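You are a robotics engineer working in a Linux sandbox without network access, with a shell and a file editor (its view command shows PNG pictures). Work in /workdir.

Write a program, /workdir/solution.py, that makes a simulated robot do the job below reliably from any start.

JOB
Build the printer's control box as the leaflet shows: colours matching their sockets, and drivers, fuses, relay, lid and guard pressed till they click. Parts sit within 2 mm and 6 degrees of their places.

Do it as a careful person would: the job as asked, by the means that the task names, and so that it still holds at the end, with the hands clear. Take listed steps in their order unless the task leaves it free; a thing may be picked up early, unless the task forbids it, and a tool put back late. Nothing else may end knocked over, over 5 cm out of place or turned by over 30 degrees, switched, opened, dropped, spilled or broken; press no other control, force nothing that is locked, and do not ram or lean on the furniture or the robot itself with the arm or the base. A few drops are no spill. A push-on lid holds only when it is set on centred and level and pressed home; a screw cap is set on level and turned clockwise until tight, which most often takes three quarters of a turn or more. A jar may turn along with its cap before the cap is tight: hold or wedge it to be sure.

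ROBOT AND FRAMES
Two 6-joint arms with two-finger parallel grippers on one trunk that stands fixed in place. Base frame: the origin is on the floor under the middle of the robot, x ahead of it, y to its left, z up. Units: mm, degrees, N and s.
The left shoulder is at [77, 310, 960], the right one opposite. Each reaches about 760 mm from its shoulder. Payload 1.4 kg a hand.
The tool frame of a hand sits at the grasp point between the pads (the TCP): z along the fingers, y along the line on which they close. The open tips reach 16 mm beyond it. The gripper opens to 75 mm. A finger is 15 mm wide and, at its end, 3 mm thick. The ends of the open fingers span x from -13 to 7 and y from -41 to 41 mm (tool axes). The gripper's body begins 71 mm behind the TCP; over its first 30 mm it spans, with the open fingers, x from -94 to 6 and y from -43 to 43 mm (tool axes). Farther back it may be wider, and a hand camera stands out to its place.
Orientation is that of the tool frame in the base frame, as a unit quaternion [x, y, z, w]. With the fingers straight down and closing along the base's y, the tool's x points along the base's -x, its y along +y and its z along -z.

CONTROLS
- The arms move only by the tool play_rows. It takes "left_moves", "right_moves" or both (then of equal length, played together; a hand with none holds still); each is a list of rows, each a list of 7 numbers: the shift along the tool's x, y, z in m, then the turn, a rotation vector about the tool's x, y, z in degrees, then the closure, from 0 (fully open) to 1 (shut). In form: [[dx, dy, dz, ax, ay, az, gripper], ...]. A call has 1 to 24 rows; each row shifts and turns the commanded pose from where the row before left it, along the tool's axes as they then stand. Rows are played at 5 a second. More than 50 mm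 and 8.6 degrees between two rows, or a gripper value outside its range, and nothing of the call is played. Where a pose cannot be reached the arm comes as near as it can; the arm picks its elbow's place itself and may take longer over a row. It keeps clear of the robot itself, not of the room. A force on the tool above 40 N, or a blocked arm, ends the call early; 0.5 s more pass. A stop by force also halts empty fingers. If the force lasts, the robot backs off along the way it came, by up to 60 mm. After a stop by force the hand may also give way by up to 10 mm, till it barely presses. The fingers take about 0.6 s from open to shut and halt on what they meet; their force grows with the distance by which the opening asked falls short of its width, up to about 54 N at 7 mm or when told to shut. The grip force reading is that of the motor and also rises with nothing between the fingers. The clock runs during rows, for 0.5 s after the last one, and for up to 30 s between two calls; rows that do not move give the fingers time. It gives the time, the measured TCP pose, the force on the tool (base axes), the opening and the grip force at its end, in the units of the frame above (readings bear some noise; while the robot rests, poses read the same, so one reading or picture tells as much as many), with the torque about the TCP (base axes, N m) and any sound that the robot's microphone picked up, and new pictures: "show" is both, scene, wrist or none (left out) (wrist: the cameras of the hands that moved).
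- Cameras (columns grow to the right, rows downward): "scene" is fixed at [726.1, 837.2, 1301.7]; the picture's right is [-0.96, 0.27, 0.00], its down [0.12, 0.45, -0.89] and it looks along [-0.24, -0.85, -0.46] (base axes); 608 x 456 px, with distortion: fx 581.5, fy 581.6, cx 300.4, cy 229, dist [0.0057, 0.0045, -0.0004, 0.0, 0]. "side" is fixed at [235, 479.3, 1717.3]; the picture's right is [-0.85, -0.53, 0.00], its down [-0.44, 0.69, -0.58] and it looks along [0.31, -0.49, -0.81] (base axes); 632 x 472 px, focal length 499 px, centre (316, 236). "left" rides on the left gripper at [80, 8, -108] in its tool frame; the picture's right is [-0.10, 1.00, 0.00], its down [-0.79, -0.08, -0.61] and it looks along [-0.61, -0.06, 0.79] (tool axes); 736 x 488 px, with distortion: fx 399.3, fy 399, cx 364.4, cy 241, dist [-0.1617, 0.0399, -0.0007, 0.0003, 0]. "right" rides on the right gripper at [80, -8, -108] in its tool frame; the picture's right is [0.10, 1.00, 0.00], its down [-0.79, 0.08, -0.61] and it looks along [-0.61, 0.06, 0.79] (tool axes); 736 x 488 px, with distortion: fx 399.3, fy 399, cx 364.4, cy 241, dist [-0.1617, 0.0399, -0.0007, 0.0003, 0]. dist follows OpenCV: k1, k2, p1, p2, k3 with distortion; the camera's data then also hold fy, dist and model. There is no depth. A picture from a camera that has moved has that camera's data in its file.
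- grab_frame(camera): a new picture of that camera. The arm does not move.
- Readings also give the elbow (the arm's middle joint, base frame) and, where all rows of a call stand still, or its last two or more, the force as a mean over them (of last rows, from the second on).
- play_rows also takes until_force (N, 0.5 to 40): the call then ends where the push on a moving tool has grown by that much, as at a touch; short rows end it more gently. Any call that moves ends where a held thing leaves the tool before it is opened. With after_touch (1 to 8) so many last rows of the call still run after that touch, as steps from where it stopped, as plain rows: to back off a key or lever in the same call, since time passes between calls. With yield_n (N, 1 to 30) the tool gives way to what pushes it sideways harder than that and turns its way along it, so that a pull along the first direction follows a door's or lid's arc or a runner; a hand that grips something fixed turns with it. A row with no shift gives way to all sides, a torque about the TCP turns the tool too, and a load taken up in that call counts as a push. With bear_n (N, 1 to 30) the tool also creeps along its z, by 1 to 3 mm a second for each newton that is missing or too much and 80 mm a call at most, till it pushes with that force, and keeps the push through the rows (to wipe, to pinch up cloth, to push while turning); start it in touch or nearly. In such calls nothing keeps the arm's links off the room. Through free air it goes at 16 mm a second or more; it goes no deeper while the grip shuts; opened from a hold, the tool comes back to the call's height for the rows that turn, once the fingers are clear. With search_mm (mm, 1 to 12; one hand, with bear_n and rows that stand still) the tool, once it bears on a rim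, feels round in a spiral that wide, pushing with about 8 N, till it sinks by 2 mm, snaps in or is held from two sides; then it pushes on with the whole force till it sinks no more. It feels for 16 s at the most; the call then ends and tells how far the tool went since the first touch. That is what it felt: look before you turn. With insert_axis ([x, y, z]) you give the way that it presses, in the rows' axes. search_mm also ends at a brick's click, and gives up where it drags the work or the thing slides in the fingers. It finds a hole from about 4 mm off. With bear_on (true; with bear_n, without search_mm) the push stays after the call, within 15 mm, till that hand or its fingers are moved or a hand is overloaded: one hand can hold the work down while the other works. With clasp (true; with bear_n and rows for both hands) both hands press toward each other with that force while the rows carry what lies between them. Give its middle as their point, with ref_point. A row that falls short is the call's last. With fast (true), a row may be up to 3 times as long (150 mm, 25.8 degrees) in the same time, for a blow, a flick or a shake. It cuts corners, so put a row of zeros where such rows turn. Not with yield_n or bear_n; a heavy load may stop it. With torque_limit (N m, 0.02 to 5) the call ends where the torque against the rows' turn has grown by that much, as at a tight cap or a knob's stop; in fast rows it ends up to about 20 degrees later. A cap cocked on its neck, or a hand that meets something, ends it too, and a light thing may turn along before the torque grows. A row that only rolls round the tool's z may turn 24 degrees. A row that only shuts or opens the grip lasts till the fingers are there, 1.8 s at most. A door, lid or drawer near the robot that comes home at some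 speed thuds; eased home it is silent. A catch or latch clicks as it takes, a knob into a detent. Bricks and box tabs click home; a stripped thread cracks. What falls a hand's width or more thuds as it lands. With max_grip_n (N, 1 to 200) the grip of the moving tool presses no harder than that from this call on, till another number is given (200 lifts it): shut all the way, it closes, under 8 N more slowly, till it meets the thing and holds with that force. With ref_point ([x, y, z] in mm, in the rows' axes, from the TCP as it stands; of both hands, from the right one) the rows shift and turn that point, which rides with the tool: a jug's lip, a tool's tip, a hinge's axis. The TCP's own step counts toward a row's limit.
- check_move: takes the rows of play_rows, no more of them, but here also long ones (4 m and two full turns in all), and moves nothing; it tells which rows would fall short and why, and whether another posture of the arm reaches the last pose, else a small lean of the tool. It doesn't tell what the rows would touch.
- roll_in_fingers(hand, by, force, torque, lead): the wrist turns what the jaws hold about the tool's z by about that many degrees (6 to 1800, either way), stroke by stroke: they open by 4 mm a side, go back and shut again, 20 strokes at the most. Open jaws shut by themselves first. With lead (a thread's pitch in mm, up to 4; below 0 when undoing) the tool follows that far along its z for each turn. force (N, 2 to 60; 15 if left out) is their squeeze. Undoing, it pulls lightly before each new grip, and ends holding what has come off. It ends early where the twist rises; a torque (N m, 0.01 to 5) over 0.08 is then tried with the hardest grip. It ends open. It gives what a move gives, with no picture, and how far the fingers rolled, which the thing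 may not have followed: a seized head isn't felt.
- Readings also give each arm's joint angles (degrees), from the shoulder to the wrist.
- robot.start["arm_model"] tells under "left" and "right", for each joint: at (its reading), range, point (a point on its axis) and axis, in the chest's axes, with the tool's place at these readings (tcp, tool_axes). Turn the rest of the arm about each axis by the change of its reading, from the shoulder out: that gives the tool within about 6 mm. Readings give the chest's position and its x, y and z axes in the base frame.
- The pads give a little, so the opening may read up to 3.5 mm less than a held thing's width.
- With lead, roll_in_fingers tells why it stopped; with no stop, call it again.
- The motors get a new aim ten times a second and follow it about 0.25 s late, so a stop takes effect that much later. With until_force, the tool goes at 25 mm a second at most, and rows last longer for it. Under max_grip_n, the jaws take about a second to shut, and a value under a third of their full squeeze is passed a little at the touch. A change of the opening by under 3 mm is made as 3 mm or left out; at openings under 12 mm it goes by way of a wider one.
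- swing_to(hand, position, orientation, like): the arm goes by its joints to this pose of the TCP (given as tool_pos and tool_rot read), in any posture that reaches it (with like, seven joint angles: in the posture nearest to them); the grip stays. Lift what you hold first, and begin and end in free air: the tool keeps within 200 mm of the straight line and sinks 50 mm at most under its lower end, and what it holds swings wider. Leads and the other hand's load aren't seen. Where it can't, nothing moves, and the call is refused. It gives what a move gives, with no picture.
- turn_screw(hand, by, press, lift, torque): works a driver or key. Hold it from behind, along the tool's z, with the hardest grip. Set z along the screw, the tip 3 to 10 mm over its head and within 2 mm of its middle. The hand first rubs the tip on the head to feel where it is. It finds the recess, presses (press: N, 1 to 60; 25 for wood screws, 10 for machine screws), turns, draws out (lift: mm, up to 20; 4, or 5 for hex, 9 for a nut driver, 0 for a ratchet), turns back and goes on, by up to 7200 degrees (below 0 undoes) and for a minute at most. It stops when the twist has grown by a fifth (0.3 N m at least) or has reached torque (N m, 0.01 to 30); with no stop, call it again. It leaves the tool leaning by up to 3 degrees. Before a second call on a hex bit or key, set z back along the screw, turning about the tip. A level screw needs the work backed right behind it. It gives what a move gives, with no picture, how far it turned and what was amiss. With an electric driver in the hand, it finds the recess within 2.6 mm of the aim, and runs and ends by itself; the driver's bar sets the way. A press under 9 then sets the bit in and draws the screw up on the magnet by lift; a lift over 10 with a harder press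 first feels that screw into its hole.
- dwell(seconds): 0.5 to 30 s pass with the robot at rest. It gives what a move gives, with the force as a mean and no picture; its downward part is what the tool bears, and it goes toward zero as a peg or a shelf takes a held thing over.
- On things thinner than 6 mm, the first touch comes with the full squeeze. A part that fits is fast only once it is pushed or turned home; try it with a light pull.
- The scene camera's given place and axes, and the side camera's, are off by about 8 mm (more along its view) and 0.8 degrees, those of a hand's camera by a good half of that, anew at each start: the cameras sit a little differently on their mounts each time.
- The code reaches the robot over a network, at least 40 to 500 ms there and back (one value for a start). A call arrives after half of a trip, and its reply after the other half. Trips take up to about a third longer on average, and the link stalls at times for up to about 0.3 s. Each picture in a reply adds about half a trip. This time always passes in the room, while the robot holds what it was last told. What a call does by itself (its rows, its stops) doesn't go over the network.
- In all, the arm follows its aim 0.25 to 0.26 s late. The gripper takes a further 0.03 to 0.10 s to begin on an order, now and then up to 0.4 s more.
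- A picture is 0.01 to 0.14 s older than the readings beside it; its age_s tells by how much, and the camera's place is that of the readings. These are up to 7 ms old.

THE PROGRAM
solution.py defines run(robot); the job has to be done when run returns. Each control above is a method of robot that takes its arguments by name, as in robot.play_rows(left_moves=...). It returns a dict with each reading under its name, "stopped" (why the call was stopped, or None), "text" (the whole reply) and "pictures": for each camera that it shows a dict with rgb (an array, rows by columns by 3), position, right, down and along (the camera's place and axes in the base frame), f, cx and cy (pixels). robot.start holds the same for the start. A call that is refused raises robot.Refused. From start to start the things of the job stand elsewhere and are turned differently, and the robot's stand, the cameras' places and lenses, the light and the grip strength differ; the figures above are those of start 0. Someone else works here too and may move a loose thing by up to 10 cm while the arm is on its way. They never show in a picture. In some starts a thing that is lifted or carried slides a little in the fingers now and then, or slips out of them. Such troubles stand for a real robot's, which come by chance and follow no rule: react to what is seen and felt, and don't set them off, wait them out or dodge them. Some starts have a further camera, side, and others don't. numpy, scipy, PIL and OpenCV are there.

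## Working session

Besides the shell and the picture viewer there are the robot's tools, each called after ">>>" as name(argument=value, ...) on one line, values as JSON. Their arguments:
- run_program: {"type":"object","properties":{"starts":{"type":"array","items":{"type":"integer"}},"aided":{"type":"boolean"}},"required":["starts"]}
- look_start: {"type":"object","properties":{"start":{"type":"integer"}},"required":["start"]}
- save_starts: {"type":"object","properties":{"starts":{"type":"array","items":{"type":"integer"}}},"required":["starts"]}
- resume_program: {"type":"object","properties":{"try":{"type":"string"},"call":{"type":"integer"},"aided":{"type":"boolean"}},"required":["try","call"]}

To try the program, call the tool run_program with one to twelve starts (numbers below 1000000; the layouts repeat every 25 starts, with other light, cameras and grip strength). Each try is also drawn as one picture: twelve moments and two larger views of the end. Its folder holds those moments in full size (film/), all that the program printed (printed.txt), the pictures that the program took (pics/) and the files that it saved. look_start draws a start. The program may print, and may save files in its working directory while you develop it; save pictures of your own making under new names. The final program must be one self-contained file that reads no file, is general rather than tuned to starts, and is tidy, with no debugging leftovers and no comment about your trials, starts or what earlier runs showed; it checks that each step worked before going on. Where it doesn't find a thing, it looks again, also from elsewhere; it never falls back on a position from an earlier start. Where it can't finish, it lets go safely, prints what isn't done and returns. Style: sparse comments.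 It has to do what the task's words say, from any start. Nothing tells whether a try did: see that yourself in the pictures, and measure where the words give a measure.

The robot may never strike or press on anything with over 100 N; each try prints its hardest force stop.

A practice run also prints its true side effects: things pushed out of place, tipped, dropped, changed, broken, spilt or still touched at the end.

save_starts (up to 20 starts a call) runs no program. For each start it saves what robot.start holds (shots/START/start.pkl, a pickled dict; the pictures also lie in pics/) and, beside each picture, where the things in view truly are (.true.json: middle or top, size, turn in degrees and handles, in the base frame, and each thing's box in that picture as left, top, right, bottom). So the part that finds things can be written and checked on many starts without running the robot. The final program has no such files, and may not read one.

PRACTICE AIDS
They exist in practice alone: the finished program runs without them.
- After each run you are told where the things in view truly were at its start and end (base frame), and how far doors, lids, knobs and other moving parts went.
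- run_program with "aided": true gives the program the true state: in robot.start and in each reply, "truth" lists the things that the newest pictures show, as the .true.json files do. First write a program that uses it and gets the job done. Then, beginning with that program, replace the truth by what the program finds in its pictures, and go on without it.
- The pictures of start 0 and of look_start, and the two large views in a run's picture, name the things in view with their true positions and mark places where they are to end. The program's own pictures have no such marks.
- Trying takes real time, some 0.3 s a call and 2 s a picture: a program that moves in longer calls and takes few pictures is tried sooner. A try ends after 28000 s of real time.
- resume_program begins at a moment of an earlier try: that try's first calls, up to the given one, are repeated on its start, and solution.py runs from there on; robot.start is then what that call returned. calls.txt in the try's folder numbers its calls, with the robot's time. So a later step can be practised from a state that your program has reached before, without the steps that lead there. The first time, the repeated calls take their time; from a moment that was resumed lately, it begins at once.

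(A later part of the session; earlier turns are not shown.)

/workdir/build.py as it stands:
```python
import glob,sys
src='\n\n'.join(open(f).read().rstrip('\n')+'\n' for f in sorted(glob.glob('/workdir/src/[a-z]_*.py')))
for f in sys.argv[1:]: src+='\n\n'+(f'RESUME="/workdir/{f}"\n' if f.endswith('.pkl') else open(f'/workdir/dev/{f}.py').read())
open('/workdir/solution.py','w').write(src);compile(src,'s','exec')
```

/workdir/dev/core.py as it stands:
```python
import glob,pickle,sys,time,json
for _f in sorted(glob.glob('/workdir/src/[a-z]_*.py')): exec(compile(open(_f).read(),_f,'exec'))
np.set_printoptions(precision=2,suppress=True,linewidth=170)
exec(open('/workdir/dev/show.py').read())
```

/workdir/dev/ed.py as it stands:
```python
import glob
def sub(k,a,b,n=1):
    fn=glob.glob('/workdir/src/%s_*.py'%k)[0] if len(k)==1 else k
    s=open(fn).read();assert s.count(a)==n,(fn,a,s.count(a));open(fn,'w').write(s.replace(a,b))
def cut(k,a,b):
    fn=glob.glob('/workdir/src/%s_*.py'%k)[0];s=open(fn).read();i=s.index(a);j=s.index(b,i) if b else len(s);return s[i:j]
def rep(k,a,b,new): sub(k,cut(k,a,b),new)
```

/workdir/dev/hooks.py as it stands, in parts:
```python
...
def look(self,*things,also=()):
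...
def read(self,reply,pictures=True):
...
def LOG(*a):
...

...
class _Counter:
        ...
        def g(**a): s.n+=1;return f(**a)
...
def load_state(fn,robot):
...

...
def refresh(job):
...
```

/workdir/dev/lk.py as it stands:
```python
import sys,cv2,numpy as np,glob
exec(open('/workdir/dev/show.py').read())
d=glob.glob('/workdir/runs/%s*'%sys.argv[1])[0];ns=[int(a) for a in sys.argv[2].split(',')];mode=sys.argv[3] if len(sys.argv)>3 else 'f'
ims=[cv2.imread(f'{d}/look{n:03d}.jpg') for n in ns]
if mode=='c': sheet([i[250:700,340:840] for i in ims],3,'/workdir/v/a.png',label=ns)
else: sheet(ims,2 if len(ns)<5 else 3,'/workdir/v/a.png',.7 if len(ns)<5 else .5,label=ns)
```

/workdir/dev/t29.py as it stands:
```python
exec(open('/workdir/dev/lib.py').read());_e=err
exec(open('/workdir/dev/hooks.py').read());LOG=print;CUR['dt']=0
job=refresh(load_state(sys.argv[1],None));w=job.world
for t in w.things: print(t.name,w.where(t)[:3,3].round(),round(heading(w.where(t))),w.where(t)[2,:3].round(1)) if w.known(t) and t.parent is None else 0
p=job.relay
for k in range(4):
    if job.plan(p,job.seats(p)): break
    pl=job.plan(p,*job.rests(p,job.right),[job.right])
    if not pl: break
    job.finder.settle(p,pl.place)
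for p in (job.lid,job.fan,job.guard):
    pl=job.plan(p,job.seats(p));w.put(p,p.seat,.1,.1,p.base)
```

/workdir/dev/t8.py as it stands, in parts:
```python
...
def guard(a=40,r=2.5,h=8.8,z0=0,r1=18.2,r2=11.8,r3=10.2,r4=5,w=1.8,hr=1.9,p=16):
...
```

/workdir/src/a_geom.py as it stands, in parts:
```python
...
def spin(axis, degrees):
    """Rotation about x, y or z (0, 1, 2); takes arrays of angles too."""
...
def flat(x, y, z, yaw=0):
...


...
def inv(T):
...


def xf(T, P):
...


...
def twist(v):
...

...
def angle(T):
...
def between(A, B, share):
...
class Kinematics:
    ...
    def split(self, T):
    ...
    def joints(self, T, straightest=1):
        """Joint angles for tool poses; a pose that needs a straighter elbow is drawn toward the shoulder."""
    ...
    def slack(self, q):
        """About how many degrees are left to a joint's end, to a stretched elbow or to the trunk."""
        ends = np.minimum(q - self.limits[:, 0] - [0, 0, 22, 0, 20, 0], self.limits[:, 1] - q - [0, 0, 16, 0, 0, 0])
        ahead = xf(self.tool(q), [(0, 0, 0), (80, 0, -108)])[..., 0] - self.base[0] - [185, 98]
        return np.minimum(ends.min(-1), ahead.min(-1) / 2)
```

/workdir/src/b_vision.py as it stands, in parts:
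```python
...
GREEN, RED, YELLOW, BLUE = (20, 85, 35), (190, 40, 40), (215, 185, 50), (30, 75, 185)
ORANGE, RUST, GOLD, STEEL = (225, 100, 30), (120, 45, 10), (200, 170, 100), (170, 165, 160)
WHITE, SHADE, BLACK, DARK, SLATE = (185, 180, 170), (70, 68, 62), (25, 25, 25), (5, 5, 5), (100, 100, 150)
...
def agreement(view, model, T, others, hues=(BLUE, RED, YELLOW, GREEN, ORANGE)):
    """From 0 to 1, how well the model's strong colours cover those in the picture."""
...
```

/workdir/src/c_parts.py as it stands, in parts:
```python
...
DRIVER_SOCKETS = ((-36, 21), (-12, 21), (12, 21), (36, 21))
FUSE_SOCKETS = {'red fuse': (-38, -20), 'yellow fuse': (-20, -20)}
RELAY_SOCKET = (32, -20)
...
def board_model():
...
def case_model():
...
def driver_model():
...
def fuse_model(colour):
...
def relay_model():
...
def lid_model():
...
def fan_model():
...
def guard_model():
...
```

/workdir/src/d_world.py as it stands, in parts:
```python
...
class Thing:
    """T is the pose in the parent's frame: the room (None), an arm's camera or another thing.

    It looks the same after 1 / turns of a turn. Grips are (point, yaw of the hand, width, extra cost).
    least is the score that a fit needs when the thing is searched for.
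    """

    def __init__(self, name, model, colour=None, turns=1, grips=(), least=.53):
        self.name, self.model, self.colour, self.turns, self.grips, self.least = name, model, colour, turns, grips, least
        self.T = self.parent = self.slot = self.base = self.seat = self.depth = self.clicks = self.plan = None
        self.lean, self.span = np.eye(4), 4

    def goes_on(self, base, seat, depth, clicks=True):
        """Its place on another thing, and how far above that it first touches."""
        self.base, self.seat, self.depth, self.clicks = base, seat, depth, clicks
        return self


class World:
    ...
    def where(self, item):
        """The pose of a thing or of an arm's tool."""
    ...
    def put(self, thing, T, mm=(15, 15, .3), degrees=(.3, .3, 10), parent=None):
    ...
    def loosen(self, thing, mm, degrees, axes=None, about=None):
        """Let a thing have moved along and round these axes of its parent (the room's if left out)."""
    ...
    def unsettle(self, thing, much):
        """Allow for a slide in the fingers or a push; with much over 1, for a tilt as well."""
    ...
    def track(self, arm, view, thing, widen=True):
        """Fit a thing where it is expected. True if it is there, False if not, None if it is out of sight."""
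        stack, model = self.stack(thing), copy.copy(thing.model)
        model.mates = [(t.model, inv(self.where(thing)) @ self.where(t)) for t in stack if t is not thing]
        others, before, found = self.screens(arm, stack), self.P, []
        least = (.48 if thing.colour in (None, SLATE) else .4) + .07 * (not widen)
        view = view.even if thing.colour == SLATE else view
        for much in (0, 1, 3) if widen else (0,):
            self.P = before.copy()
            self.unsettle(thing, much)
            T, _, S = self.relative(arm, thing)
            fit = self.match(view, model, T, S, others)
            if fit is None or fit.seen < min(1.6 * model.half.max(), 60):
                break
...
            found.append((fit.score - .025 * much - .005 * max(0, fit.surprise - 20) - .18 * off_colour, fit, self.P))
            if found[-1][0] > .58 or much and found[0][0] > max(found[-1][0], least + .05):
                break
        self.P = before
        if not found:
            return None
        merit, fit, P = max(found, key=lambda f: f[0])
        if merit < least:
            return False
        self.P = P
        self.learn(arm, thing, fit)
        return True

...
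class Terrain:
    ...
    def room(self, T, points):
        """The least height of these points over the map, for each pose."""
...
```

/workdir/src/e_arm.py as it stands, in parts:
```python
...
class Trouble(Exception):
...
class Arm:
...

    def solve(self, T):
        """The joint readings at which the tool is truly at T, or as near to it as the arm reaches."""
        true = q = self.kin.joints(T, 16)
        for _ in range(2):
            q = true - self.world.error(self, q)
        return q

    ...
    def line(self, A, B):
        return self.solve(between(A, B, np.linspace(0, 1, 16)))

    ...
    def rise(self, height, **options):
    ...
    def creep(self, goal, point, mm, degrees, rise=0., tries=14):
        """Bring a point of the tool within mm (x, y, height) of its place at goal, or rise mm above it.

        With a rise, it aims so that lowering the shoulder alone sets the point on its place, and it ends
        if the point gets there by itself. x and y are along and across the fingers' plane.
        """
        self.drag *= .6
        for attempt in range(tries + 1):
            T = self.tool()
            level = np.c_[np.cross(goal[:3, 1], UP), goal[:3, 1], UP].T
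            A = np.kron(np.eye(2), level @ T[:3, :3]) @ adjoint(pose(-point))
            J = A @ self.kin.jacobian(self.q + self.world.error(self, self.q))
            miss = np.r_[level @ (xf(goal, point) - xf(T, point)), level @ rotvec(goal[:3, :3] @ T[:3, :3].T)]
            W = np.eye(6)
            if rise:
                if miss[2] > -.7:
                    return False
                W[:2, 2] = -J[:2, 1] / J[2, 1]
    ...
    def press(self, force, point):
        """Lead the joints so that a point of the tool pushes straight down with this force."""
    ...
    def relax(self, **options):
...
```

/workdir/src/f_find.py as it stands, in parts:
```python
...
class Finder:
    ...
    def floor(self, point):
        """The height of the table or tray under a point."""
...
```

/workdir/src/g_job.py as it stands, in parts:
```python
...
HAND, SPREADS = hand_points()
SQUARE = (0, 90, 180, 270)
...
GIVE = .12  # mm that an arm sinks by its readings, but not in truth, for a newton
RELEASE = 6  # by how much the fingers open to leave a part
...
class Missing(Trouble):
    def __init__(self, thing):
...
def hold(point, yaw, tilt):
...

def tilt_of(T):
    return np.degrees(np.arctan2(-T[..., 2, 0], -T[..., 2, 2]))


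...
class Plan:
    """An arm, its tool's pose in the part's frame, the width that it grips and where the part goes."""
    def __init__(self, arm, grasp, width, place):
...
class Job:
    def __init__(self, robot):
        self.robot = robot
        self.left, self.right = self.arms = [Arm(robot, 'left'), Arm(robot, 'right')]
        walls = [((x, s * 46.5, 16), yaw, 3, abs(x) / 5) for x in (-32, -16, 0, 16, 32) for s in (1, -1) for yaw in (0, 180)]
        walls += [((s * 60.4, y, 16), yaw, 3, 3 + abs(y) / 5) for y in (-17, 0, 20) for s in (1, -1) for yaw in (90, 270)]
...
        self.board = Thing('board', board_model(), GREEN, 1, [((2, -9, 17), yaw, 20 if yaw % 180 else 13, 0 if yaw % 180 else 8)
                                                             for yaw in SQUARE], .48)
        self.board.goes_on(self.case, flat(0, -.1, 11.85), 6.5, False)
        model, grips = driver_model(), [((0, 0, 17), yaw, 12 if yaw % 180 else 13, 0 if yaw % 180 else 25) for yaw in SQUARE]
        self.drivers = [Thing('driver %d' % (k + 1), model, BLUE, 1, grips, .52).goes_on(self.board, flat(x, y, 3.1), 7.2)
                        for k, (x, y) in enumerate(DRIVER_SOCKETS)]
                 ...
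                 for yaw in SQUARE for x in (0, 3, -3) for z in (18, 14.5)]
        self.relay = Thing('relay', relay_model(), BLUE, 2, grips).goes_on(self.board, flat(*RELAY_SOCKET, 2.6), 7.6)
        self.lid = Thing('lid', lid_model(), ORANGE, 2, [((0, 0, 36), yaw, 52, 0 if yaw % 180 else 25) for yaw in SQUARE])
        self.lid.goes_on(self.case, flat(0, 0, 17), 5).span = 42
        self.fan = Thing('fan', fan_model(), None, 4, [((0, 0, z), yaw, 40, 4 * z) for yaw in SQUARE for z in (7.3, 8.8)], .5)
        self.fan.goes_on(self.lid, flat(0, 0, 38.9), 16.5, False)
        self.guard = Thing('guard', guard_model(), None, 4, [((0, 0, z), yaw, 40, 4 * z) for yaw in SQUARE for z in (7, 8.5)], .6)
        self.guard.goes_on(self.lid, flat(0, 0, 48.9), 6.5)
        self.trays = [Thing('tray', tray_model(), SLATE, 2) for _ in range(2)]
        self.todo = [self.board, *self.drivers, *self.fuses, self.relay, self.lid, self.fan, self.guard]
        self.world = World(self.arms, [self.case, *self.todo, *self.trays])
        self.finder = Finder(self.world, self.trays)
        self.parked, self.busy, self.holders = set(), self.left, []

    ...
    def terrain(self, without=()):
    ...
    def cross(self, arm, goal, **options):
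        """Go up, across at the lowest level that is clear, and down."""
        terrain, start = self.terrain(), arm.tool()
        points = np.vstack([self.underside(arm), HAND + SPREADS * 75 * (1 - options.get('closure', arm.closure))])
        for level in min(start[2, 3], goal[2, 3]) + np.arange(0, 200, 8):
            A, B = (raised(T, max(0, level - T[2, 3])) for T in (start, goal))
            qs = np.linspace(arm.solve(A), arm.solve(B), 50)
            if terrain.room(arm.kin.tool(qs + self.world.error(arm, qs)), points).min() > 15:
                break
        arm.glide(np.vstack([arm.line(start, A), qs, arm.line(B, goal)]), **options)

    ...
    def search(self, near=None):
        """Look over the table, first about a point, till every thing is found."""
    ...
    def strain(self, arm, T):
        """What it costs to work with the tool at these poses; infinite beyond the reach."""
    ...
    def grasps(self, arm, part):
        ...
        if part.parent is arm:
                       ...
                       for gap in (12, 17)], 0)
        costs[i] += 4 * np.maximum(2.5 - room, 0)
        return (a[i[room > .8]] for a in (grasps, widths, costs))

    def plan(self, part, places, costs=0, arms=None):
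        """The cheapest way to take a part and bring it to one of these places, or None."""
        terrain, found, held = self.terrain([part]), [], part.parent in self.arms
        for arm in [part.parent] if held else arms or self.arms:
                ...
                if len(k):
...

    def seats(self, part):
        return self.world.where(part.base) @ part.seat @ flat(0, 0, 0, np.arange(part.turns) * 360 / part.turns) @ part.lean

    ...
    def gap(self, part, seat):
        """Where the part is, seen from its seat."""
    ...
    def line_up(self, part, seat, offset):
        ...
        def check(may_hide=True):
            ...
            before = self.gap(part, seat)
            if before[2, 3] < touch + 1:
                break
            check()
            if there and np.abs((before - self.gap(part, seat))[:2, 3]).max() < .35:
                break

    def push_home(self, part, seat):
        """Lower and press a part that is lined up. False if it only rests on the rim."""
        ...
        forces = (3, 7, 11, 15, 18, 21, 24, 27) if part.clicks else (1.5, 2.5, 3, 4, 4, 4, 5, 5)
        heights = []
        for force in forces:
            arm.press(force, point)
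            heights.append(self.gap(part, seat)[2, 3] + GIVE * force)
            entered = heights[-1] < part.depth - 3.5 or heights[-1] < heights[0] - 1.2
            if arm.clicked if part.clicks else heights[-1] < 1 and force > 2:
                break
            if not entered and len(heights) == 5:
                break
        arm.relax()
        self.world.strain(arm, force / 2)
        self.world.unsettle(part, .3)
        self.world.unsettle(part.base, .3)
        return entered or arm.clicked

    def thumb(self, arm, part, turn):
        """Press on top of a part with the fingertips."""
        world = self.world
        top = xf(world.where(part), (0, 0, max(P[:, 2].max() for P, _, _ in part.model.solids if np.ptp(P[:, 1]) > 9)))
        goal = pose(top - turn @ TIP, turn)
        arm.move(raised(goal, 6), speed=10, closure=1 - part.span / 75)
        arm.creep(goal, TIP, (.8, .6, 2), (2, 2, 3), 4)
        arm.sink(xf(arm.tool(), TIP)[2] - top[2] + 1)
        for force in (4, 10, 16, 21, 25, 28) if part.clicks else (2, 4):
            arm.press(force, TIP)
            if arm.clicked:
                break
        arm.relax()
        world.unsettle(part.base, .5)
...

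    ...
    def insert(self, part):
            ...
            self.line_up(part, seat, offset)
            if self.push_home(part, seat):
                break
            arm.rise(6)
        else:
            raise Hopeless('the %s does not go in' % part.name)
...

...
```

View /workdir/v/a.png

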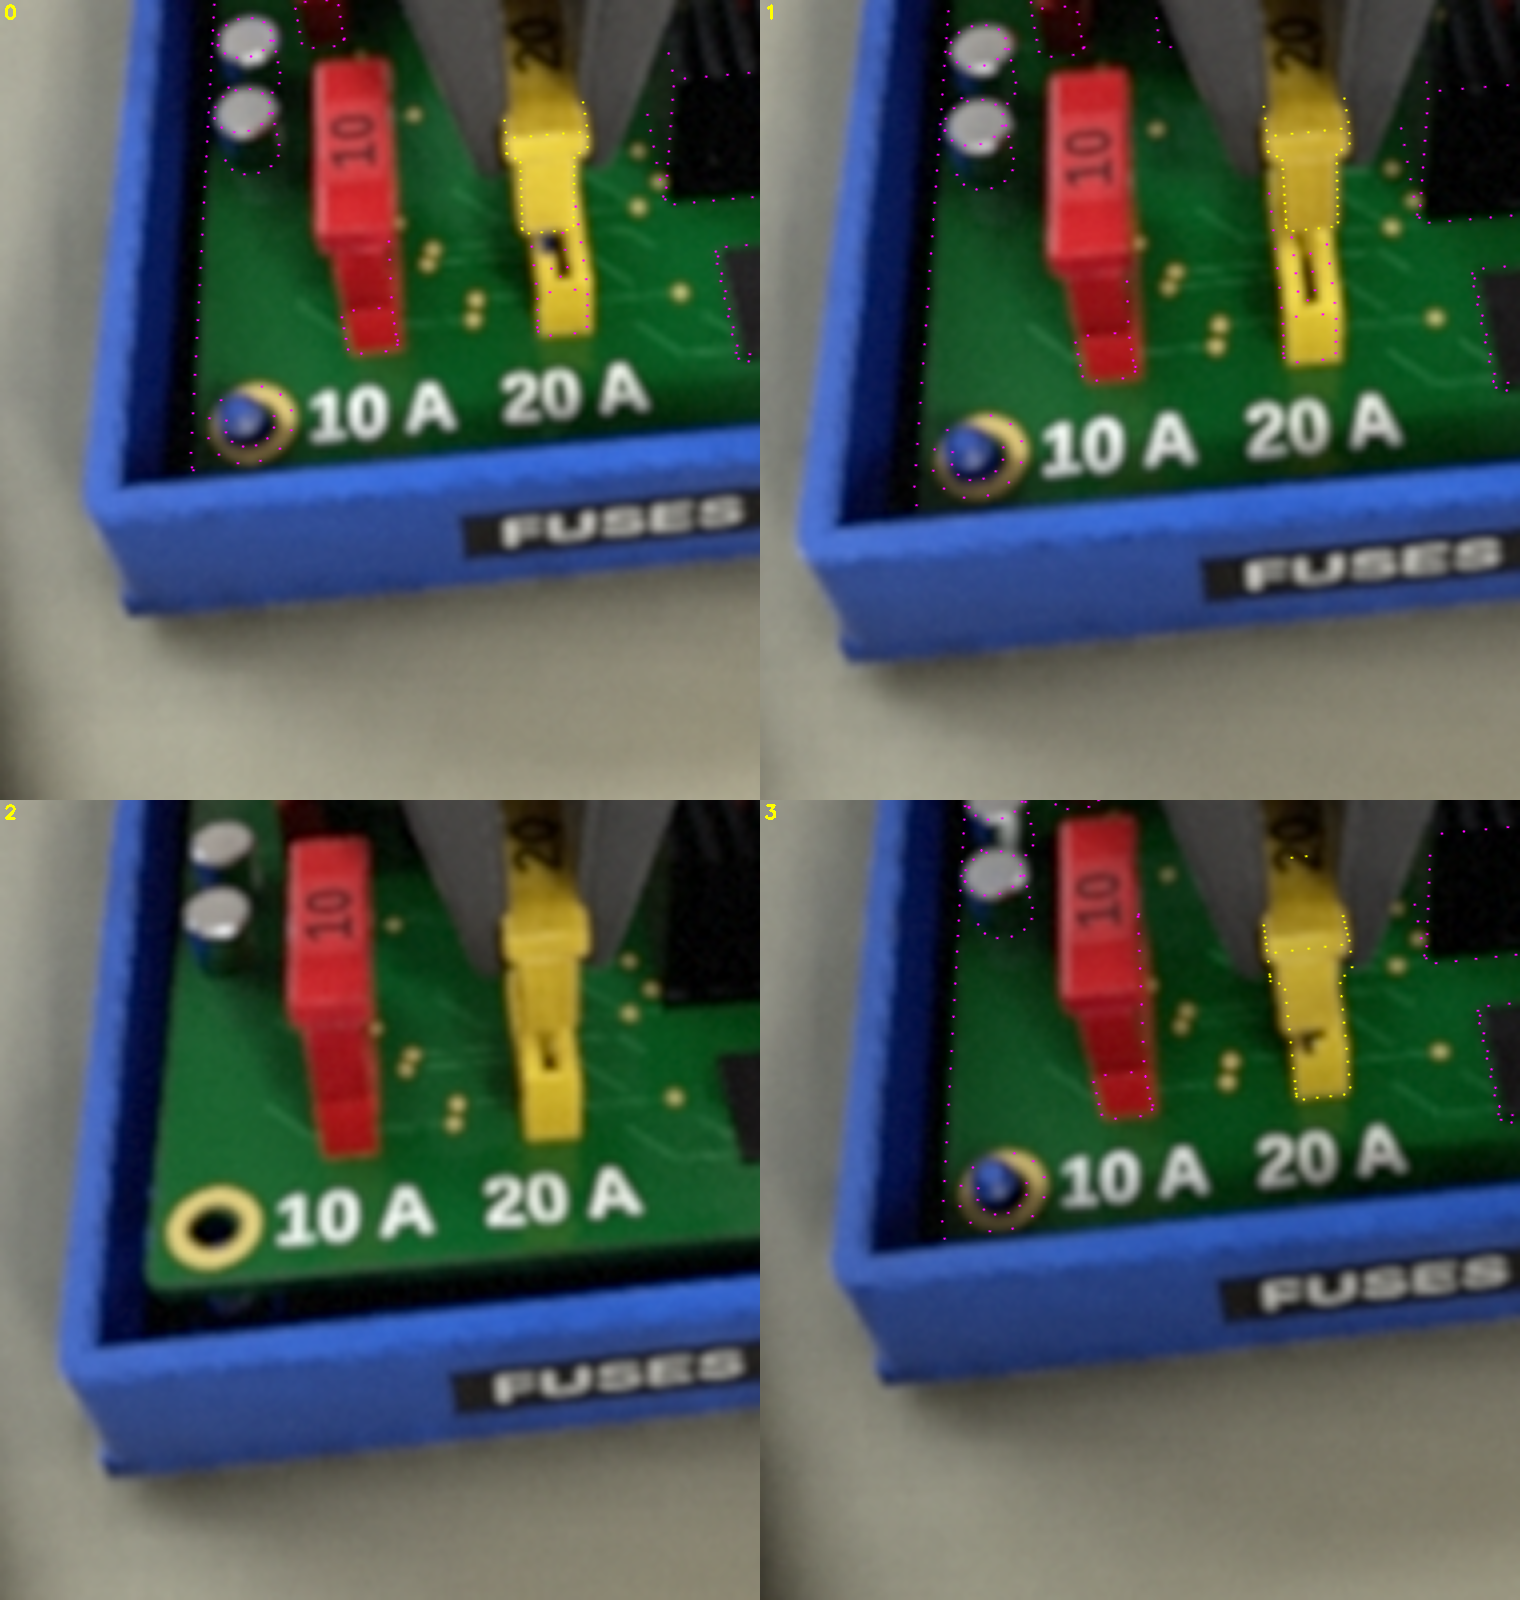

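```bash
cd /workdir; cat > dev/pr.py <<'E'
import sys,glob,re
import numpy as np
rows=[]
for pat in sys.argv[2:]:
  for d in sorted(glob.glob('/workdir/runs/%s*'%pat)):
    cur=None
    for l in open(d+'/log.txt'):
        w=l.replace('[',' [ ').replace(']',' ] ').split()
        if len(w)<2: continue
        if w[1]=='lined':
            name=' '.join(w[2:4]) if w[2] in('driver','red','yellow') else w[2];g=[float(x) for x in w[-7:-1]]
            cur=[name,'%s %6s h%4.1f r[%4.1f %4.1f %4.1f]'%(d.split('/')[-1].replace('start',''),w[0],g[2],*g[3:])];rows.append(cur)
        elif cur and w[1]=='sink': cur[1]+=' xy[%4.1f %4.1f] %4.1f |'%tuple(map(float,w[3:6]))
        elif cur and w[1]=='press': cur[1]+=' %4.1f'%float(w[3])
        elif cur and 'heard' in l: cur[1]+=' *'
        elif w[1] in('HOME','NOT','PLAN','TROUBLE'): cur=None
for n,t in sorted(rows,key=lambda r:r[0][:3]+(r[0][-1] if r[0][-1]=='4' else '')):
    if re.search(sys.argv[1],n): print(n[:3]+n[-1],t)
E
python dev/pr.py . 024 022 023
```

```text
boad 024_1  378.6 h11.3 r[-0.1  0.0  0.1] xy[ 0.5 -0.9]  4.5 |  4.2  0.2
boad 024_2  279.3 h10.1 r[ 0.1  0.1 -0.1] xy[-0.5 -0.8]  5.4 |  2.2 -0.1
boad 024_3  323.8 h11.2 r[ 0.2  0.5  0.2] xy[-0.4 -0.4]  4.2 |  1.7  1.4  1.2  1.2  1.2  1.1  0.7
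boad 024_6  263.3 h 9.9 r[ 0.1  0.3  0.0] xy[-0.5 -0.4]  3.6 |  1.9  0.0
dri1 024_1  452.4 h11.8 r[-0.7 -0.1 -0.0] xy[ 0.1 -0.1]  7.2 |  6.9  6.3  5.8  5.4  4.9  4.0 * -1.8
dri2 024_1  515.5 h12.5 r[-0.2  0.0 -0.1] xy[ 0.5 -0.7]  6.4 |  6.3  4.3  3.9  2.1  1.3 * -1.8
dri3 024_1  584.6 h10.8 r[-0.6 -0.1  0.1] xy[ 0.3 -1.2]  5.7 |  5.2  4.0  3.5 * -1.4
dri1 024_2  325.9 h10.8 r[ 0.2 -0.3 -0.0] xy[ 0.4 -0.7]  6.8 |  6.0  5.1  4.4  4.3  2.9 * -1.5
dri2 024_2  388.1 h11.0 r[ 0.2  0.3 -0.1] xy[-0.4 -0.8]  6.2 |  5.1  4.9  3.2 * -0.0
dri3 024_2  435.2 h 7.9 r[-1.0  0.6 -0.1] xy[-2.3 -6.1]  6.1 |  6.0  6.1  5.9  5.7  5.7
dri3 024_2  470.9 h11.4 r[ 0.1  0.4  0.1] xy[-0.3 -0.8]  6.5 |  5.9  5.3  3.1  2.2 * -0.6
dri1 024_3  389.7 h10.2 r[ 0.1 -0.0  0.1] xy[ 0.3  0.2]  8.9 |  6.9  6.1  5.7 *  1.2
dri2 024_3  448.4 h10.1 r[ 0.0  0.4  0.0] xy[-0.2 -1.0]  6.8 |  6.4  5.7  5.4  3.8 *  0.9
dri3 024_3  523.1 h12.0 r[ 0.1  0.2  0.2] xy[-0.1 -0.3]  6.4 |  6.3  5.7  5.3  3.5 *  0.3
dri1 024_6  325.2 h12.2 r[-0.3 -0.1  0.1] xy[-0.3 -0.1]  6.4 |  6.2  5.2  4.5  3.8  3.2 * -0.5
dri2 024_6  378.1 h11.0 r[ 0.1 -0.1 -0.2] xy[-0.3  0.0]  6.8 |  5.8  4.6  4.6  2.6 * -0.2
dri3 024_6  437.5 h11.3 r[ 0.3  0.3  0.1] xy[-0.9 -0.9]  5.9 |  5.8  5.0  3.0 * -0.2
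dri4 024_1  672.3 h12.7 r[-7.4  3.2 -0.0] xy[ 0.3 -0.7]  7.8 |  5.2  4.2  3.5  3.1  1.1 * -1.7
dri4 024_2  560.3 h16.4 r[-8.4  3.9  0.3] xy[ 0.2  0.4]  9.3 |  5.6  4.3  1.2 * -2.5
dri4 024_3  572.7 h14.1 r[-7.6  2.7 -0.1] xy[-0.3 -1.0]  5.8 |  4.8  3.8  2.1 * -0.6
dri4 024_6  484.3 h 7.0 r[-8.5  3.4  0.0] xy[-0.1 -1.2]  6.4 |  4.9  5.0  4.8  4.7  4.7
dri4 024_6  518.0 h10.9 r[-7.5  3.0  0.1] xy[-0.9 -1.0]  4.8 |  4.0  3.0  1.0 * -2.3
fann 024_3 1003.9 h21.6 r[ 0.1 -0.1  0.2] xy[-0.3  0.6] 14.7 |  9.9  5.5  0.7
fann 024_6  964.9 h21.4 r[ 0.2  0.1  0.1] xy[-0.7 -0.4] 14.5 | 13.6 10.3  5.6  0.3
fann 023_14 1258.2 h22.9 r[-0.1 -0.5  0.2] xy[-1.2  1.3] 12.7 | 11.2  6.8  1.6 -0.7
guad 024_3 1053.3 h11.0 r[ 0.0 -0.2  0.1] xy[ 0.1  0.4]  5.2 |  5.3 *  0.7
guad 024_6 1030.9 h10.5 r[ 0.1 -0.1  0.1] xy[-0.1  0.5]  5.6 |  2.2  1.6  1.3 *  0.3
guad 023_14 1332.0 h11.7 r[-0.1  0.0  0.0] xy[ 0.2  0.8]  5.6 |  5.7 *  0.7
lidd 024_3  924.7 h 9.0 r[-0.0  0.4 -0.1] xy[-0.3  0.6]  2.1 |  1.8  1.1  0.9  0.9  0.7 * -0.7
lidd 024_6  904.4 h 9.2 r[ 0.3 -0.4  0.1] xy[-0.8  0.9]  2.9 |  1.1  0.1 -0.4 * -1.2
lidd 023_14 1198.9 h10.3 r[ 0.2  0.4 -0.0] xy[-1.1  1.1]  2.5 |  0.9  0.7 -0.5 -0.7 -0.9 * -2.6
rede 024_1  753.6 h12.6 r[-0.2  0.4 -0.1] xy[-0.3  0.5]  7.2 |  6.7  5.4  3.8 *  0.4
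rede 024_2  619.9 h12.9 r[ 0.2  0.1 -0.2] xy[-0.3  0.7]  6.4 |  6.3  5.2  4.8 *  1.2
rede 024_3  636.4 h11.9 r[ 0.1  0.0  0.2] xy[ 0.1  0.5]  7.3 |  6.4  6.1  6.3 *  2.8
rede 024_6  579.2 h12.3 r[ 0.4  0.6  0.1] xy[ 0.5  1.0]  6.5 |  6.0  5.4  5.1 *  0.8
rely 024_3  860.8 h12.2 r[-0.5  0.2 -0.0] xy[-0.2 -1.1]  7.0 |  7.0  5.9  5.6  5.4  3.1 *  0.9
rely 024_6  838.1 h12.1 r[-0.1  0.1  0.2] xy[ 0.2 -0.0]  7.1 |  7.2  5.9  5.1  5.0  3.8 *  0.2
rely 022_14 1124.6 h11.1 r[ 0.1  0.1 -0.1] xy[-0.3  0.1]  6.7 |  6.0  4.2  3.6  3.1  1.4 * -1.2
yele 024_1  853.0 h10.9 r[-0.5  1.1  0.4] xy[-0.2 -0.3]  8.3 |  8.5  8.0  7.9  7.8  7.4
yele 024_2  679.9 h13.4 r[-0.2 -0.4  0.1] xy[ 0.3  0.8]  6.5 |  6.0  5.1  5.1 *  0.9
yele 024_3  723.2 h11.6 r[-0.6  0.2  0.1] xy[ 0.1  0.1]  7.3 |  7.5  6.1  5.7 *  2.0
yele 024_6  643.5 h12.5 r[ 0.3  0.4 -0.0] xy[ 0.4  0.2]  6.3 |  5.4  4.8  4.6 * -0.2
```

```bash
cd /workdir; python - <<'E'
exec(open('/workdir/dev/ed.py').read())
sub('a',"self.limits[:, 0] - [0, 0, 22, 0, 20, 0]","self.limits[:, 0] - [0, 0, 24, 0, 20, 0]")
sub('e','''    def solve(self, T):
        """The joint readings at which the tool is truly at T, or as near to it as the arm reaches."""
        true = q = self.kin.joints(T, 16)
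''','''    def solve(self, T, straightest=1):
        """The joint readings at which the tool is truly at T."""
        true = q = self.kin.joints(T, straightest)
''')
sub('e',"return self.solve(between(A, B, np.linspace(0, 1, 16)))",'''"""Readings along a straight line, as far as the arm reaches."""
        return self.solve(between(A, B, np.linspace(0, 1, 16)), 12)''')
sub('g',"""            qs = np.linspace(arm.solve(A), arm.solve(B), 50)
""","""            up, down = arm.line(start, A), arm.line(B, goal)
            qs = np.linspace(up[-1], down[0], 50)
""")
sub('g',"np.vstack([arm.line(start, A), qs, arm.line(B, goal)])","np.vstack([up, qs, down])")
# creep must not wander
sub('e',"""        self.drag *= .6
        for attempt""","""        self.drag *= .6
        if self.kin.slack(self.solve(goal)) < -4:
            raise Trouble('a pose is out of reach')
        for attempt""")
rep('d',"            off_colour = fit.score","        self.P = P\n","""            off_colour = fit.score < .6 and agreement(view, model, fit.T, others, {thing.colour} - {SLATE}) < .45
            score = fit.score - .005 * max(0, fit.surprise - 20) - .18 * off_colour
            found.append((score - .3 * much / np.sqrt(min(fit.seen, 150)), score - .02 * much, fit, self.P))
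            if found[-1][0] > .56 or much and found[0][0] > max(found[-1][0], least + .03):
                break
        self.P = before
        if not found:
            return None
        _, score, fit, P = max(found, key=lambda f: f[0])
        if score < least:
            return False
""")
rep('g',"        terrain, found, held = self.terrain([part])","    def seats","""        terrain, held, best = self.terrain([part]), part.parent in self.arms, (np.inf, None)
        costs = np.broadcast_to(costs, len(places))
        for arm in [part.parent] if held else arms or self.arms:
            grasps, widths, extra = self.grasps(arm, part)
            x, y, z = np.einsum('pi,gij->jgp', places[:, 2, :3], grasps[:, :3, :3])
            g, p = np.nonzero((np.abs(y) < (.19 if held else .06)) & (z < -.5))
            bound = extra[g] + costs[p] + np.abs(np.degrees(np.arctan2(-x[g, p], -z[g, p])) - 6) / 2
            for k in np.array_split(np.argsort(bound), len(bound) // 1000 + 1):
                if not len(k) or bound[k[0]] >= best[0]:
                    break
                tools = places[p[k]] @ grasps[g[k]]
                total = extra[g[k]] + costs[p[k]] + self.strain(arm, tools)
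                i = np.flatnonzero(total < best[0])
                i = i[terrain.room(tools[i], HAND + SPREADS * (widths[g[k[i]], None, None] + RELEASE)) > 2 - 3 * held]
                if len(i):
                    j = k[i[total[i].argmin()]]
                    best = total[i].min(), Plan(arm, grasps[g[j]], widths[g[j]], places[p[j]])
        return best[1]

""")
rep('g',"        walls = [((x, s","        self.trays =","""        walls = [((x, s * 46.5, 16), yaw, 3, abs(x) / 5) for x in range(-48, 49, 16) for s in (1, -1) for yaw in (0, 180)]
        walls += [((s * 60.4, y, 16), yaw, 3, 3 + abs(y) / 5) for y in (-17, 0, 20) for s in (1, -1) for yaw in (90, 270)]
        self.case = Thing('case', case_model(), BLUE, 1, walls, .5)
        self.board = Thing('board', board_model(), GREEN, 1, grips((2, -9), (20, 0), (13, 8), [17]), .48)
        self.board.goes_on(self.case, flat(0, -.1, 11.85), 6.5, False)
        model, ways = driver_model(), grips((0, 0), (12, 0), (13, 25), [17], (0, 2, -2, 4, -4))
        self.drivers = [Thing('driver %d' % (k + 1), model, BLUE, 1, ways, .52).goes_on(self.board, flat(x, y, 3.1), 7.2)
                        for k, (x, y) in enumerate(DRIVER_SOCKETS)]
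        # The last socket lies outside the pegs: a push there tips the board till its corner meets the floor.
        self.drivers[-1].lean = twist(np.radians([0, 0, 0, -8.2, 2.7, 0]))
        ways = grips((0, 0), (6.3, 0), (19, 25), [15.5], (0, 2.5, -2.5, 3.5, -3.5, 4.5, -4.5))
        self.fuses = [Thing(name, fuse_model(colour), colour, 2, ways, .61).goes_on(self.board, flat(x, y, 2.5), 7.7)
                      for (name, (x, y)), colour in zip(FUSE_SOCKETS.items(), (RED, YELLOW))]
        ways = grips((0, 0), (15.2, 0), (19, 6), [18, 14.5, 11], (0, 3, -3, 6.5, -6.5))
        self.relay = Thing('relay', relay_model(), BLUE, 2, ways).goes_on(self.board, flat(*RELAY_SOCKET, 2.6), 7.6)
        self.lid = Thing('lid', lid_model(), ORANGE, 2, grips((0, 0), (52, 0), (52, 25), [36]))
        self.lid.goes_on(self.case, flat(0, 0, 17), 5).span = 42
        self.fan = Thing('fan', fan_model(), None, 4, grips((0, 0), (40, 0), (40, 0), [7.3, 8.8]), .5)
        self.fan.goes_on(self.lid, flat(0, 0, 38.9), 16.5, False)
        self.guard = Thing('guard', guard_model(), None, 4, grips((0, 0), (40, 0), (40, 0), [7, 8.5]), .6)
        self.guard.goes_on(self.lid, flat(0, 0, 48.9), 6.5)
""")
sub('g',"def tilt_of(T):",'''def grips(middle, across_x, across_y, heights, offsets=(0,)):
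    """Grips on a block. Across each axis it has a width and a cost; the first height is the best."""
    return [(np.r_[middle, z] + spin(2, yaw)[:, 0] * offset, yaw, width, cost + 3 * abs(offset) + 6 * k)
            for yaw, (width, cost) in zip(SQUARE, 2 * [across_y, across_x])
            for k, z in enumerate(heights) for offset in offsets]


def tilt_of(T):''')
rep('g',"        heights = []\n","    def thumb","""        heights = []
        for force in forces:
            arm.press(force, point)
            heights.append(self.gap(part, seat)[2, 3] + GIVE * force)
            if arm.clicked if part.clicks else heights[-1] < 1 and force > 2:
                break
        arm.relax()
        self.world.strain(arm, force / 2)
        self.world.unsettle(part, .3)
        self.world.unsettle(part.base, .3)
        return arm.clicked or heights[-1] < max(part.depth - 3.5 - angle(part.lean) / 6, heights[0] - 2.2)

    def lift_off(self, part, seat):
        \"\"\"Raise a part off the rim. If the board comes up with it, it was in: both go back, and the answer is False.\"\"\"
        arm, board = part.parent, self.board
        arm.rise(6, show=True)
        if part.base is not board:
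            return True
        self.world.loosen(board, (.5, .5, 4), (4, 4, .5))
        arm.look(self.case, board)
        lifted = ((board.T - board.seat) @ seat)[2, 3] > 3
        self.world.put(board, board.seat, .5, .4, self.case)
        if lifted:
            arm.rise(-6)
            self.push_home(part, seat)
        return not lifted

""")
sub('g',"""            if self.push_home(part, seat):
                break
            arm.rise(6)
""","""            astray = np.abs(self.gap(part, seat)[:2, 3]).max() > 3.5
            if not astray and self.push_home(part, seat) or not self.lift_off(part, seat):
                break
""")
E
grep -n "astray" -B6 -A8 src/g_job.py | head -40; ls runs/024_start[012]/state*; for f in runs/024_start2/state*relay.pkl; do python dev/t29.py $f | grep PLAN; done
```

```text
450-    def insert(self, part):
451-        arm, world = part.parent, self.world
452-        seats = part.seat @ flat(0, 0, 0, np.arange(part.turns) * 360 / part.turns)
453-        seat = min(seats, key=lambda S: angle(inv(world.where(part.base) @ S) @ part.plan.place))
454-        for offset in ((0, 0), (0, 0), (0, 1), (0, -1), (.7, 0), (-.7, 0), (0, 2), (0, -2)):
455-            self.line_up(part, seat, offset)
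456:            astray = np.abs(self.gap(part, seat)[:2, 3]).max() > 3.5
457:            if not astray and self.push_home(part, seat) or not self.lift_off(part, seat):
458-                break
459-        else:
460-            raise Hopeless('the %s does not go in' % part.name)
461-        turn = arm.tool()[:3, :3]
462-        self.let_go(part, part.plan.width + RELEASE, part.base)
463-        for presses in range(4):
464-            if self.is_home(arm, part, seat):
465-                return
runs/024_start0/state_002_board.pkl
runs/024_start1/state_002_board.pkl
runs/024_start1/state_085_driver1.pkl
runs/024_start1/state_120_driver2.pkl
runs/024_start1/state_143_driver3.pkl
runs/024_start1/state_168_driver4.pkl
runs/024_start1/state_207_redfuse.pkl
runs/024_start1/state_239_yellowfuse.pkl
runs/024_start2/state_002_board.pkl
runs/024_start2/state_076_driver1.pkl
runs/024_start2/state_100_driver2.pkl
runs/024_start2/state_129_driver3.pkl
runs/024_start2/state_172_driver4.pkl
runs/024_start2/state_221_redfuse.pkl
runs/024_start2/state_249_yellowfuse.pkl
runs/024_start2/state_277_relay.pkl
PLAN relay None 2 cpu 0.1
PLAN relay None 8400 cpu 0.0
PLAN lid right w 52 tilt 15 15 [11. 53. 66. 43. 92. 15.] [41. 59. 53. 54. 98. 38.] to [457.  30. 766.] yaw 91 up 1.00 cpu 0.0
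PLAN fan right w 40 tilt 15 15 [ -1.  37. 103.  22.  88.  -2.] [41. 58. 51. 56. 98. 38.] to [457.  31. 805.] yaw 1 up 1.00 cpu 0.0
PLAN guard right w 40 tilt 15 15 [-10.  41.  97.  25.  84. -19.] [41. 58. 50. 58. 98. 38.] to [457.  31. 815.] yaw 1 up 1.00 cpu 0.0
```

```bash
cd /workdir; python - <<'E'
exec(open('/workdir/dev/ed.py').read())
sub('g',"""            astray = np.abs(self.gap(part, seat)[:2, 3]).max() > 3.5
            if not astray and self.push_home(part, seat) or not""","""            if self.push_home(part, seat) or not""")
sub('g',"""            if before[2, 3] < touch + 1:
                break
            check()
""","""            if before[2, 3] < touch + 1:
                if np.abs(before[:2, 3] - offset).max() < 2:
                    break
                arm.rise(6)
            check()
""")
E
cat > dev/t31.py <<'E'
exec(open('/workdir/dev/lib.py').read())
exec(open('/workdir/dev/hooks.py').read());LOG=print;CUR['dt']=0
job=refresh(load_state(sys.argv[1],None));w=job.world;p=job.relay;a=job.right
print(w.where(p).round(2),[xf(inv(t.T),xf(p.T,p.model.centre)) for t in job.trays])
ter=job.terrain();tilts=np.arange(-180,180,3)
for pt,yaw,wd,c in p.grips:
    T=w.where(p)@hold(pt,yaw,tilts);s=job.strain(a,T);i=np.isfinite(s)
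    if i.any():
        room=np.min([ter.room(T[i],HAND+SPREADS*(wd+g)) for g in(12,17)],0)
        if room.max()>-1: print(pt.round(1),yaw,tilt_of(T[i]).round()[[0,-1]],room.max().round(1),tilt_of(T[i])[room.argmax()].round())
E
python dev/t31.py runs/024_start2/state_277_relay.pkl; n=$(grep -B1 "ident relay" runs/024_start2/log.txt | head -1 | grep -o "look[0-9]*" | tr -d a-z); rm -f v/a.png; python dev/lk.py 024_start2 $((10#$n))
```

```text
[[  -0.01   -0.22    0.97  522.7 ]
 [   0.01   -0.97   -0.22 -448.78]
 [   1.      0.      0.02  757.57]
 [   0.      0.      0.      1.  ]] [array([-729.85,   -3.43,    5.86]), array([-175.39,  -24.16,    7.75])]
[ 6.5 -0.  18. ] 180 [ 7. 58.] 0.5 7.0
[ 6.5 -0.  14.5] 180 [ 4. 58.] 0.7 4.0
[ 6.5 -0.  11. ] 180 [ 4. 58.] 0.6 4.0
```

View /workdir/v/a.png

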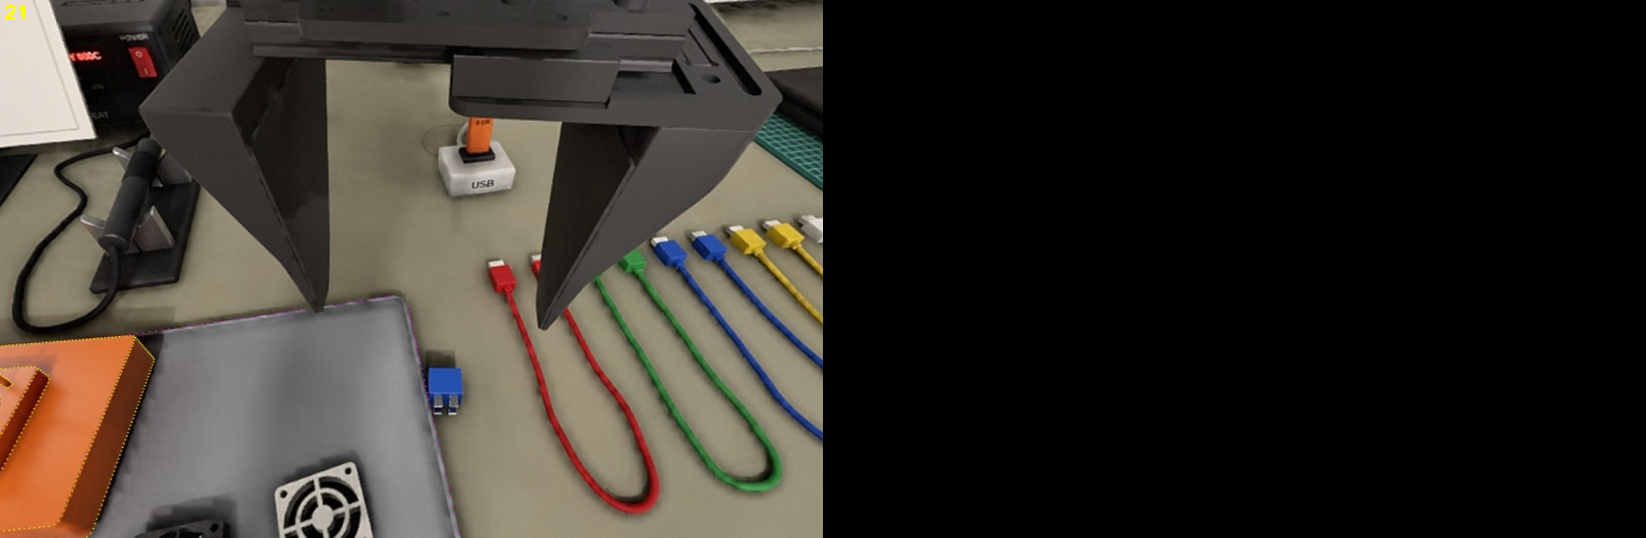

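```bash
cd /workdir; python - <<'E'
exec(open('/workdir/dev/ed.py').read())
sub('g',"[17], (0, 2, -2, 4, -4))","[17])")
sub('g',"[15.5], (0, 2.5, -2.5, 3.5, -3.5, 4.5, -4.5))","[15.5])")
sub('g',"[18, 14.5, 11], (0, 3, -3, 6.5, -6.5))","[18, 14.5], (0, 3, -3))")
sub('g',"[7.3, 8.8]), .5)","[7.3]), .5)")
sub('g',"[7, 8.5]), .6)","[7]), .6)")
sub('g',"BLUE, 1, ways, .52)","BLUE, 1, ways, .52, 4)")
sub('g',"colour, 2, ways, .61)","colour, 2, ways, .61, 4.5)")
sub('g',"BLUE, 2, ways).goes","BLUE, 2, ways, .53, 9).goes")
rep('d',"    def __init__(self, name, model, colour=None","        self.T = self.parent","""    def __init__(self, name, model, colour=None, turns=1, grips=(), least=.53, lift=2):
        self.name, self.model, self.colour, self.turns = name, model, colour, turns
        self.grips, self.least, self.lift = grips, least, lift
""")
sub('d',"    least is the score that a fit needs when the thing is searched for.\n","    They may be raised by lift for room. least is the score that a fit needs when the thing is searched for.\n")
rep('g',"        costs[i] += 4 * np.maximum(2.5 - room, 0)","    def plan(","""        lift = np.clip(2.6 - room, 0, part.lift)
        grasps[i, :3, 3] += lift[:, None] * self.world.where(part)[2, :3]
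        costs[i] += 3 * lift + 6 * np.maximum(2.6 - room - lift, 0)
        return (a[i[room + lift > .8]] for a in (grasps, widths, costs))

""")
E
for f in runs/024_start2/state*relay.pkl runs/024_start[36]/state*relay.pkl runs/017_start14/state*relay.pkl; do python dev/t29.py $f | grep PLAN | head -6; done;  python build.py show hooks runs/024_start1/state_239_yellowfuse.pkl
```

```text
PLAN relay None 2 cpu 0.0
PLAN relay right w 19.0 tilt 10 9 [-17.  62.  54.  51.  88.  -6.] [  12.   38.   98.   44.   80. -110.] to [ 467. -254.  762.] yaw -60 up 0.00 cpu 0.1
PLAN relay right w 19.0 tilt -33 57 [ 29.  42. 109.  25. 122. -93.] [ 25.  40. 108.  -2.  37. -53.] to [437.  -2. 764.] yaw -89 up 1.00 cpu 0.0
PLAN lid right w 52 tilt 15 15 [11. 53. 66. 43. 92. 15.] [41. 59. 53. 54. 98. 38.] to [457.  30. 766.] yaw 91 up 1.00 cpu 0.0
PLAN fan right w 40 tilt 15 15 [ -1.  37. 103.  22.  88.  -2.] [41. 58. 51. 56. 98. 38.] to [457.  31. 805.] yaw 1 up 1.00 cpu 0.0
PLAN guard right w 40 tilt 18 18 [-10.  38. 101.  20.  83. -19.] [ 42.  54.  56.  52. 100.  38.] to [457.  31. 815.] yaw 1 up 1.00 cpu 0.0
PLAN relay None 2 cpu 0.0
PLAN relay right w 19.0 tilt 6 6 [-11.  52.  77.  45.  91.  -9.] [  -7.   28.  120.   35.   86. -113.] to [ 393. -388.  762.] yaw -75 up 0.00 cpu 0.2
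PLAN relay None 2 cpu 0.0
PLAN relay right w 19.0 tilt -24 54 [  8.  30. 129.  18. 115. -98.] [  7.  23. 145. -18. 139.  52.] to [ 389. -375.  755.] yaw 120 up 0.98 cpu 0.3
PLAN relay right w 15.2 tilt 6 5 [ -9.  31. 113.  33.  87. -40.] [42. 43. 88. 46. 96. 48.] to [359. -16. 764.] yaw 83 up 1.00 cpu 0.0
PLAN lid right w 52 tilt 6 6 [17. 38. 95. 42. 93. 19.] [43. 50. 71. 56. 96. 49.] to [384.  13. 765.] yaw 82 up 1.00 cpu 0.0
PLAN relay None 2 cpu 0.0
PLAN relay right w 19.0 tilt -0 -0 [-33.  61.  59.  56.  87.  51.] [  -5.   26.  122.   28.   88. -110.] to [ 392. -391.  761.] yaw -75 up 0.00 cpu 0.2
PLAN relay None 2 cpu 0.0
PLAN relay right w 19.0 tilt 36 -39 [ -0.  24. 128.  13. 122.  72.] [ 74.  68.  57.  61. 126. -73.] to [336.  94. 755.] yaw 150 up 0.97 cpu 0.5
PLAN relay left w 15.2 tilt 6 6 [ 38.  31. 112.  40.  83. -75.] [52. 50. 75. 55. 92. 51.] to [301. -74. 763.] yaw -98 up 1.00 cpu 0.1
PLAN lid right w 52 tilt 6 6 [ 10.  24. 116.  34.  94.  69.] [ 42.  32. 102.  40.  92.  50.] to [326. -45. 765.] yaw 82 up 1.00 cpu 0.0
PLAN relay None 2 cpu 0.0
PLAN relay right w 15.2 tilt 39 -21 [-29.  47.  93.   1.  75. -16.] [-19.  66.  55.  77.  84.  11.] to [ 430. -407.  773.] yaw -120 up -0.50 cpu 0.2
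PLAN relay right w 15.2 tilt 48 -42 [-10.  23. 149. -40. 102.  14.] [  65.   32.  136.   -5.  127. -113.] to [336. -58. 764.] yaw 83 up 1.00 cpu 0.0
PLAN lid right w 52 tilt 6 6 [  6.  33. 103.  41.  94.  77.] [40. 39. 89. 45. 93. 47.] to [361. -29. 766.] yaw 83 up 1.00 cpu 0.0
PLAN fan right w 40 tilt 6 6 [-20.  31. 113.  34.  82. -97.] [ 45.  38.  88.  47.  85. -38.] to [360. -29. 805.] yaw 83 up 1.00 cpu 0.0
PLAN guard right w 40 tilt 6 6 [ -7.  31. 114.  28.  84. -39.] [ 45.  38.  87.  49.  85. -38.] to [360. -29. 815.] yaw 83 up 1.00 cpu 0.0
```

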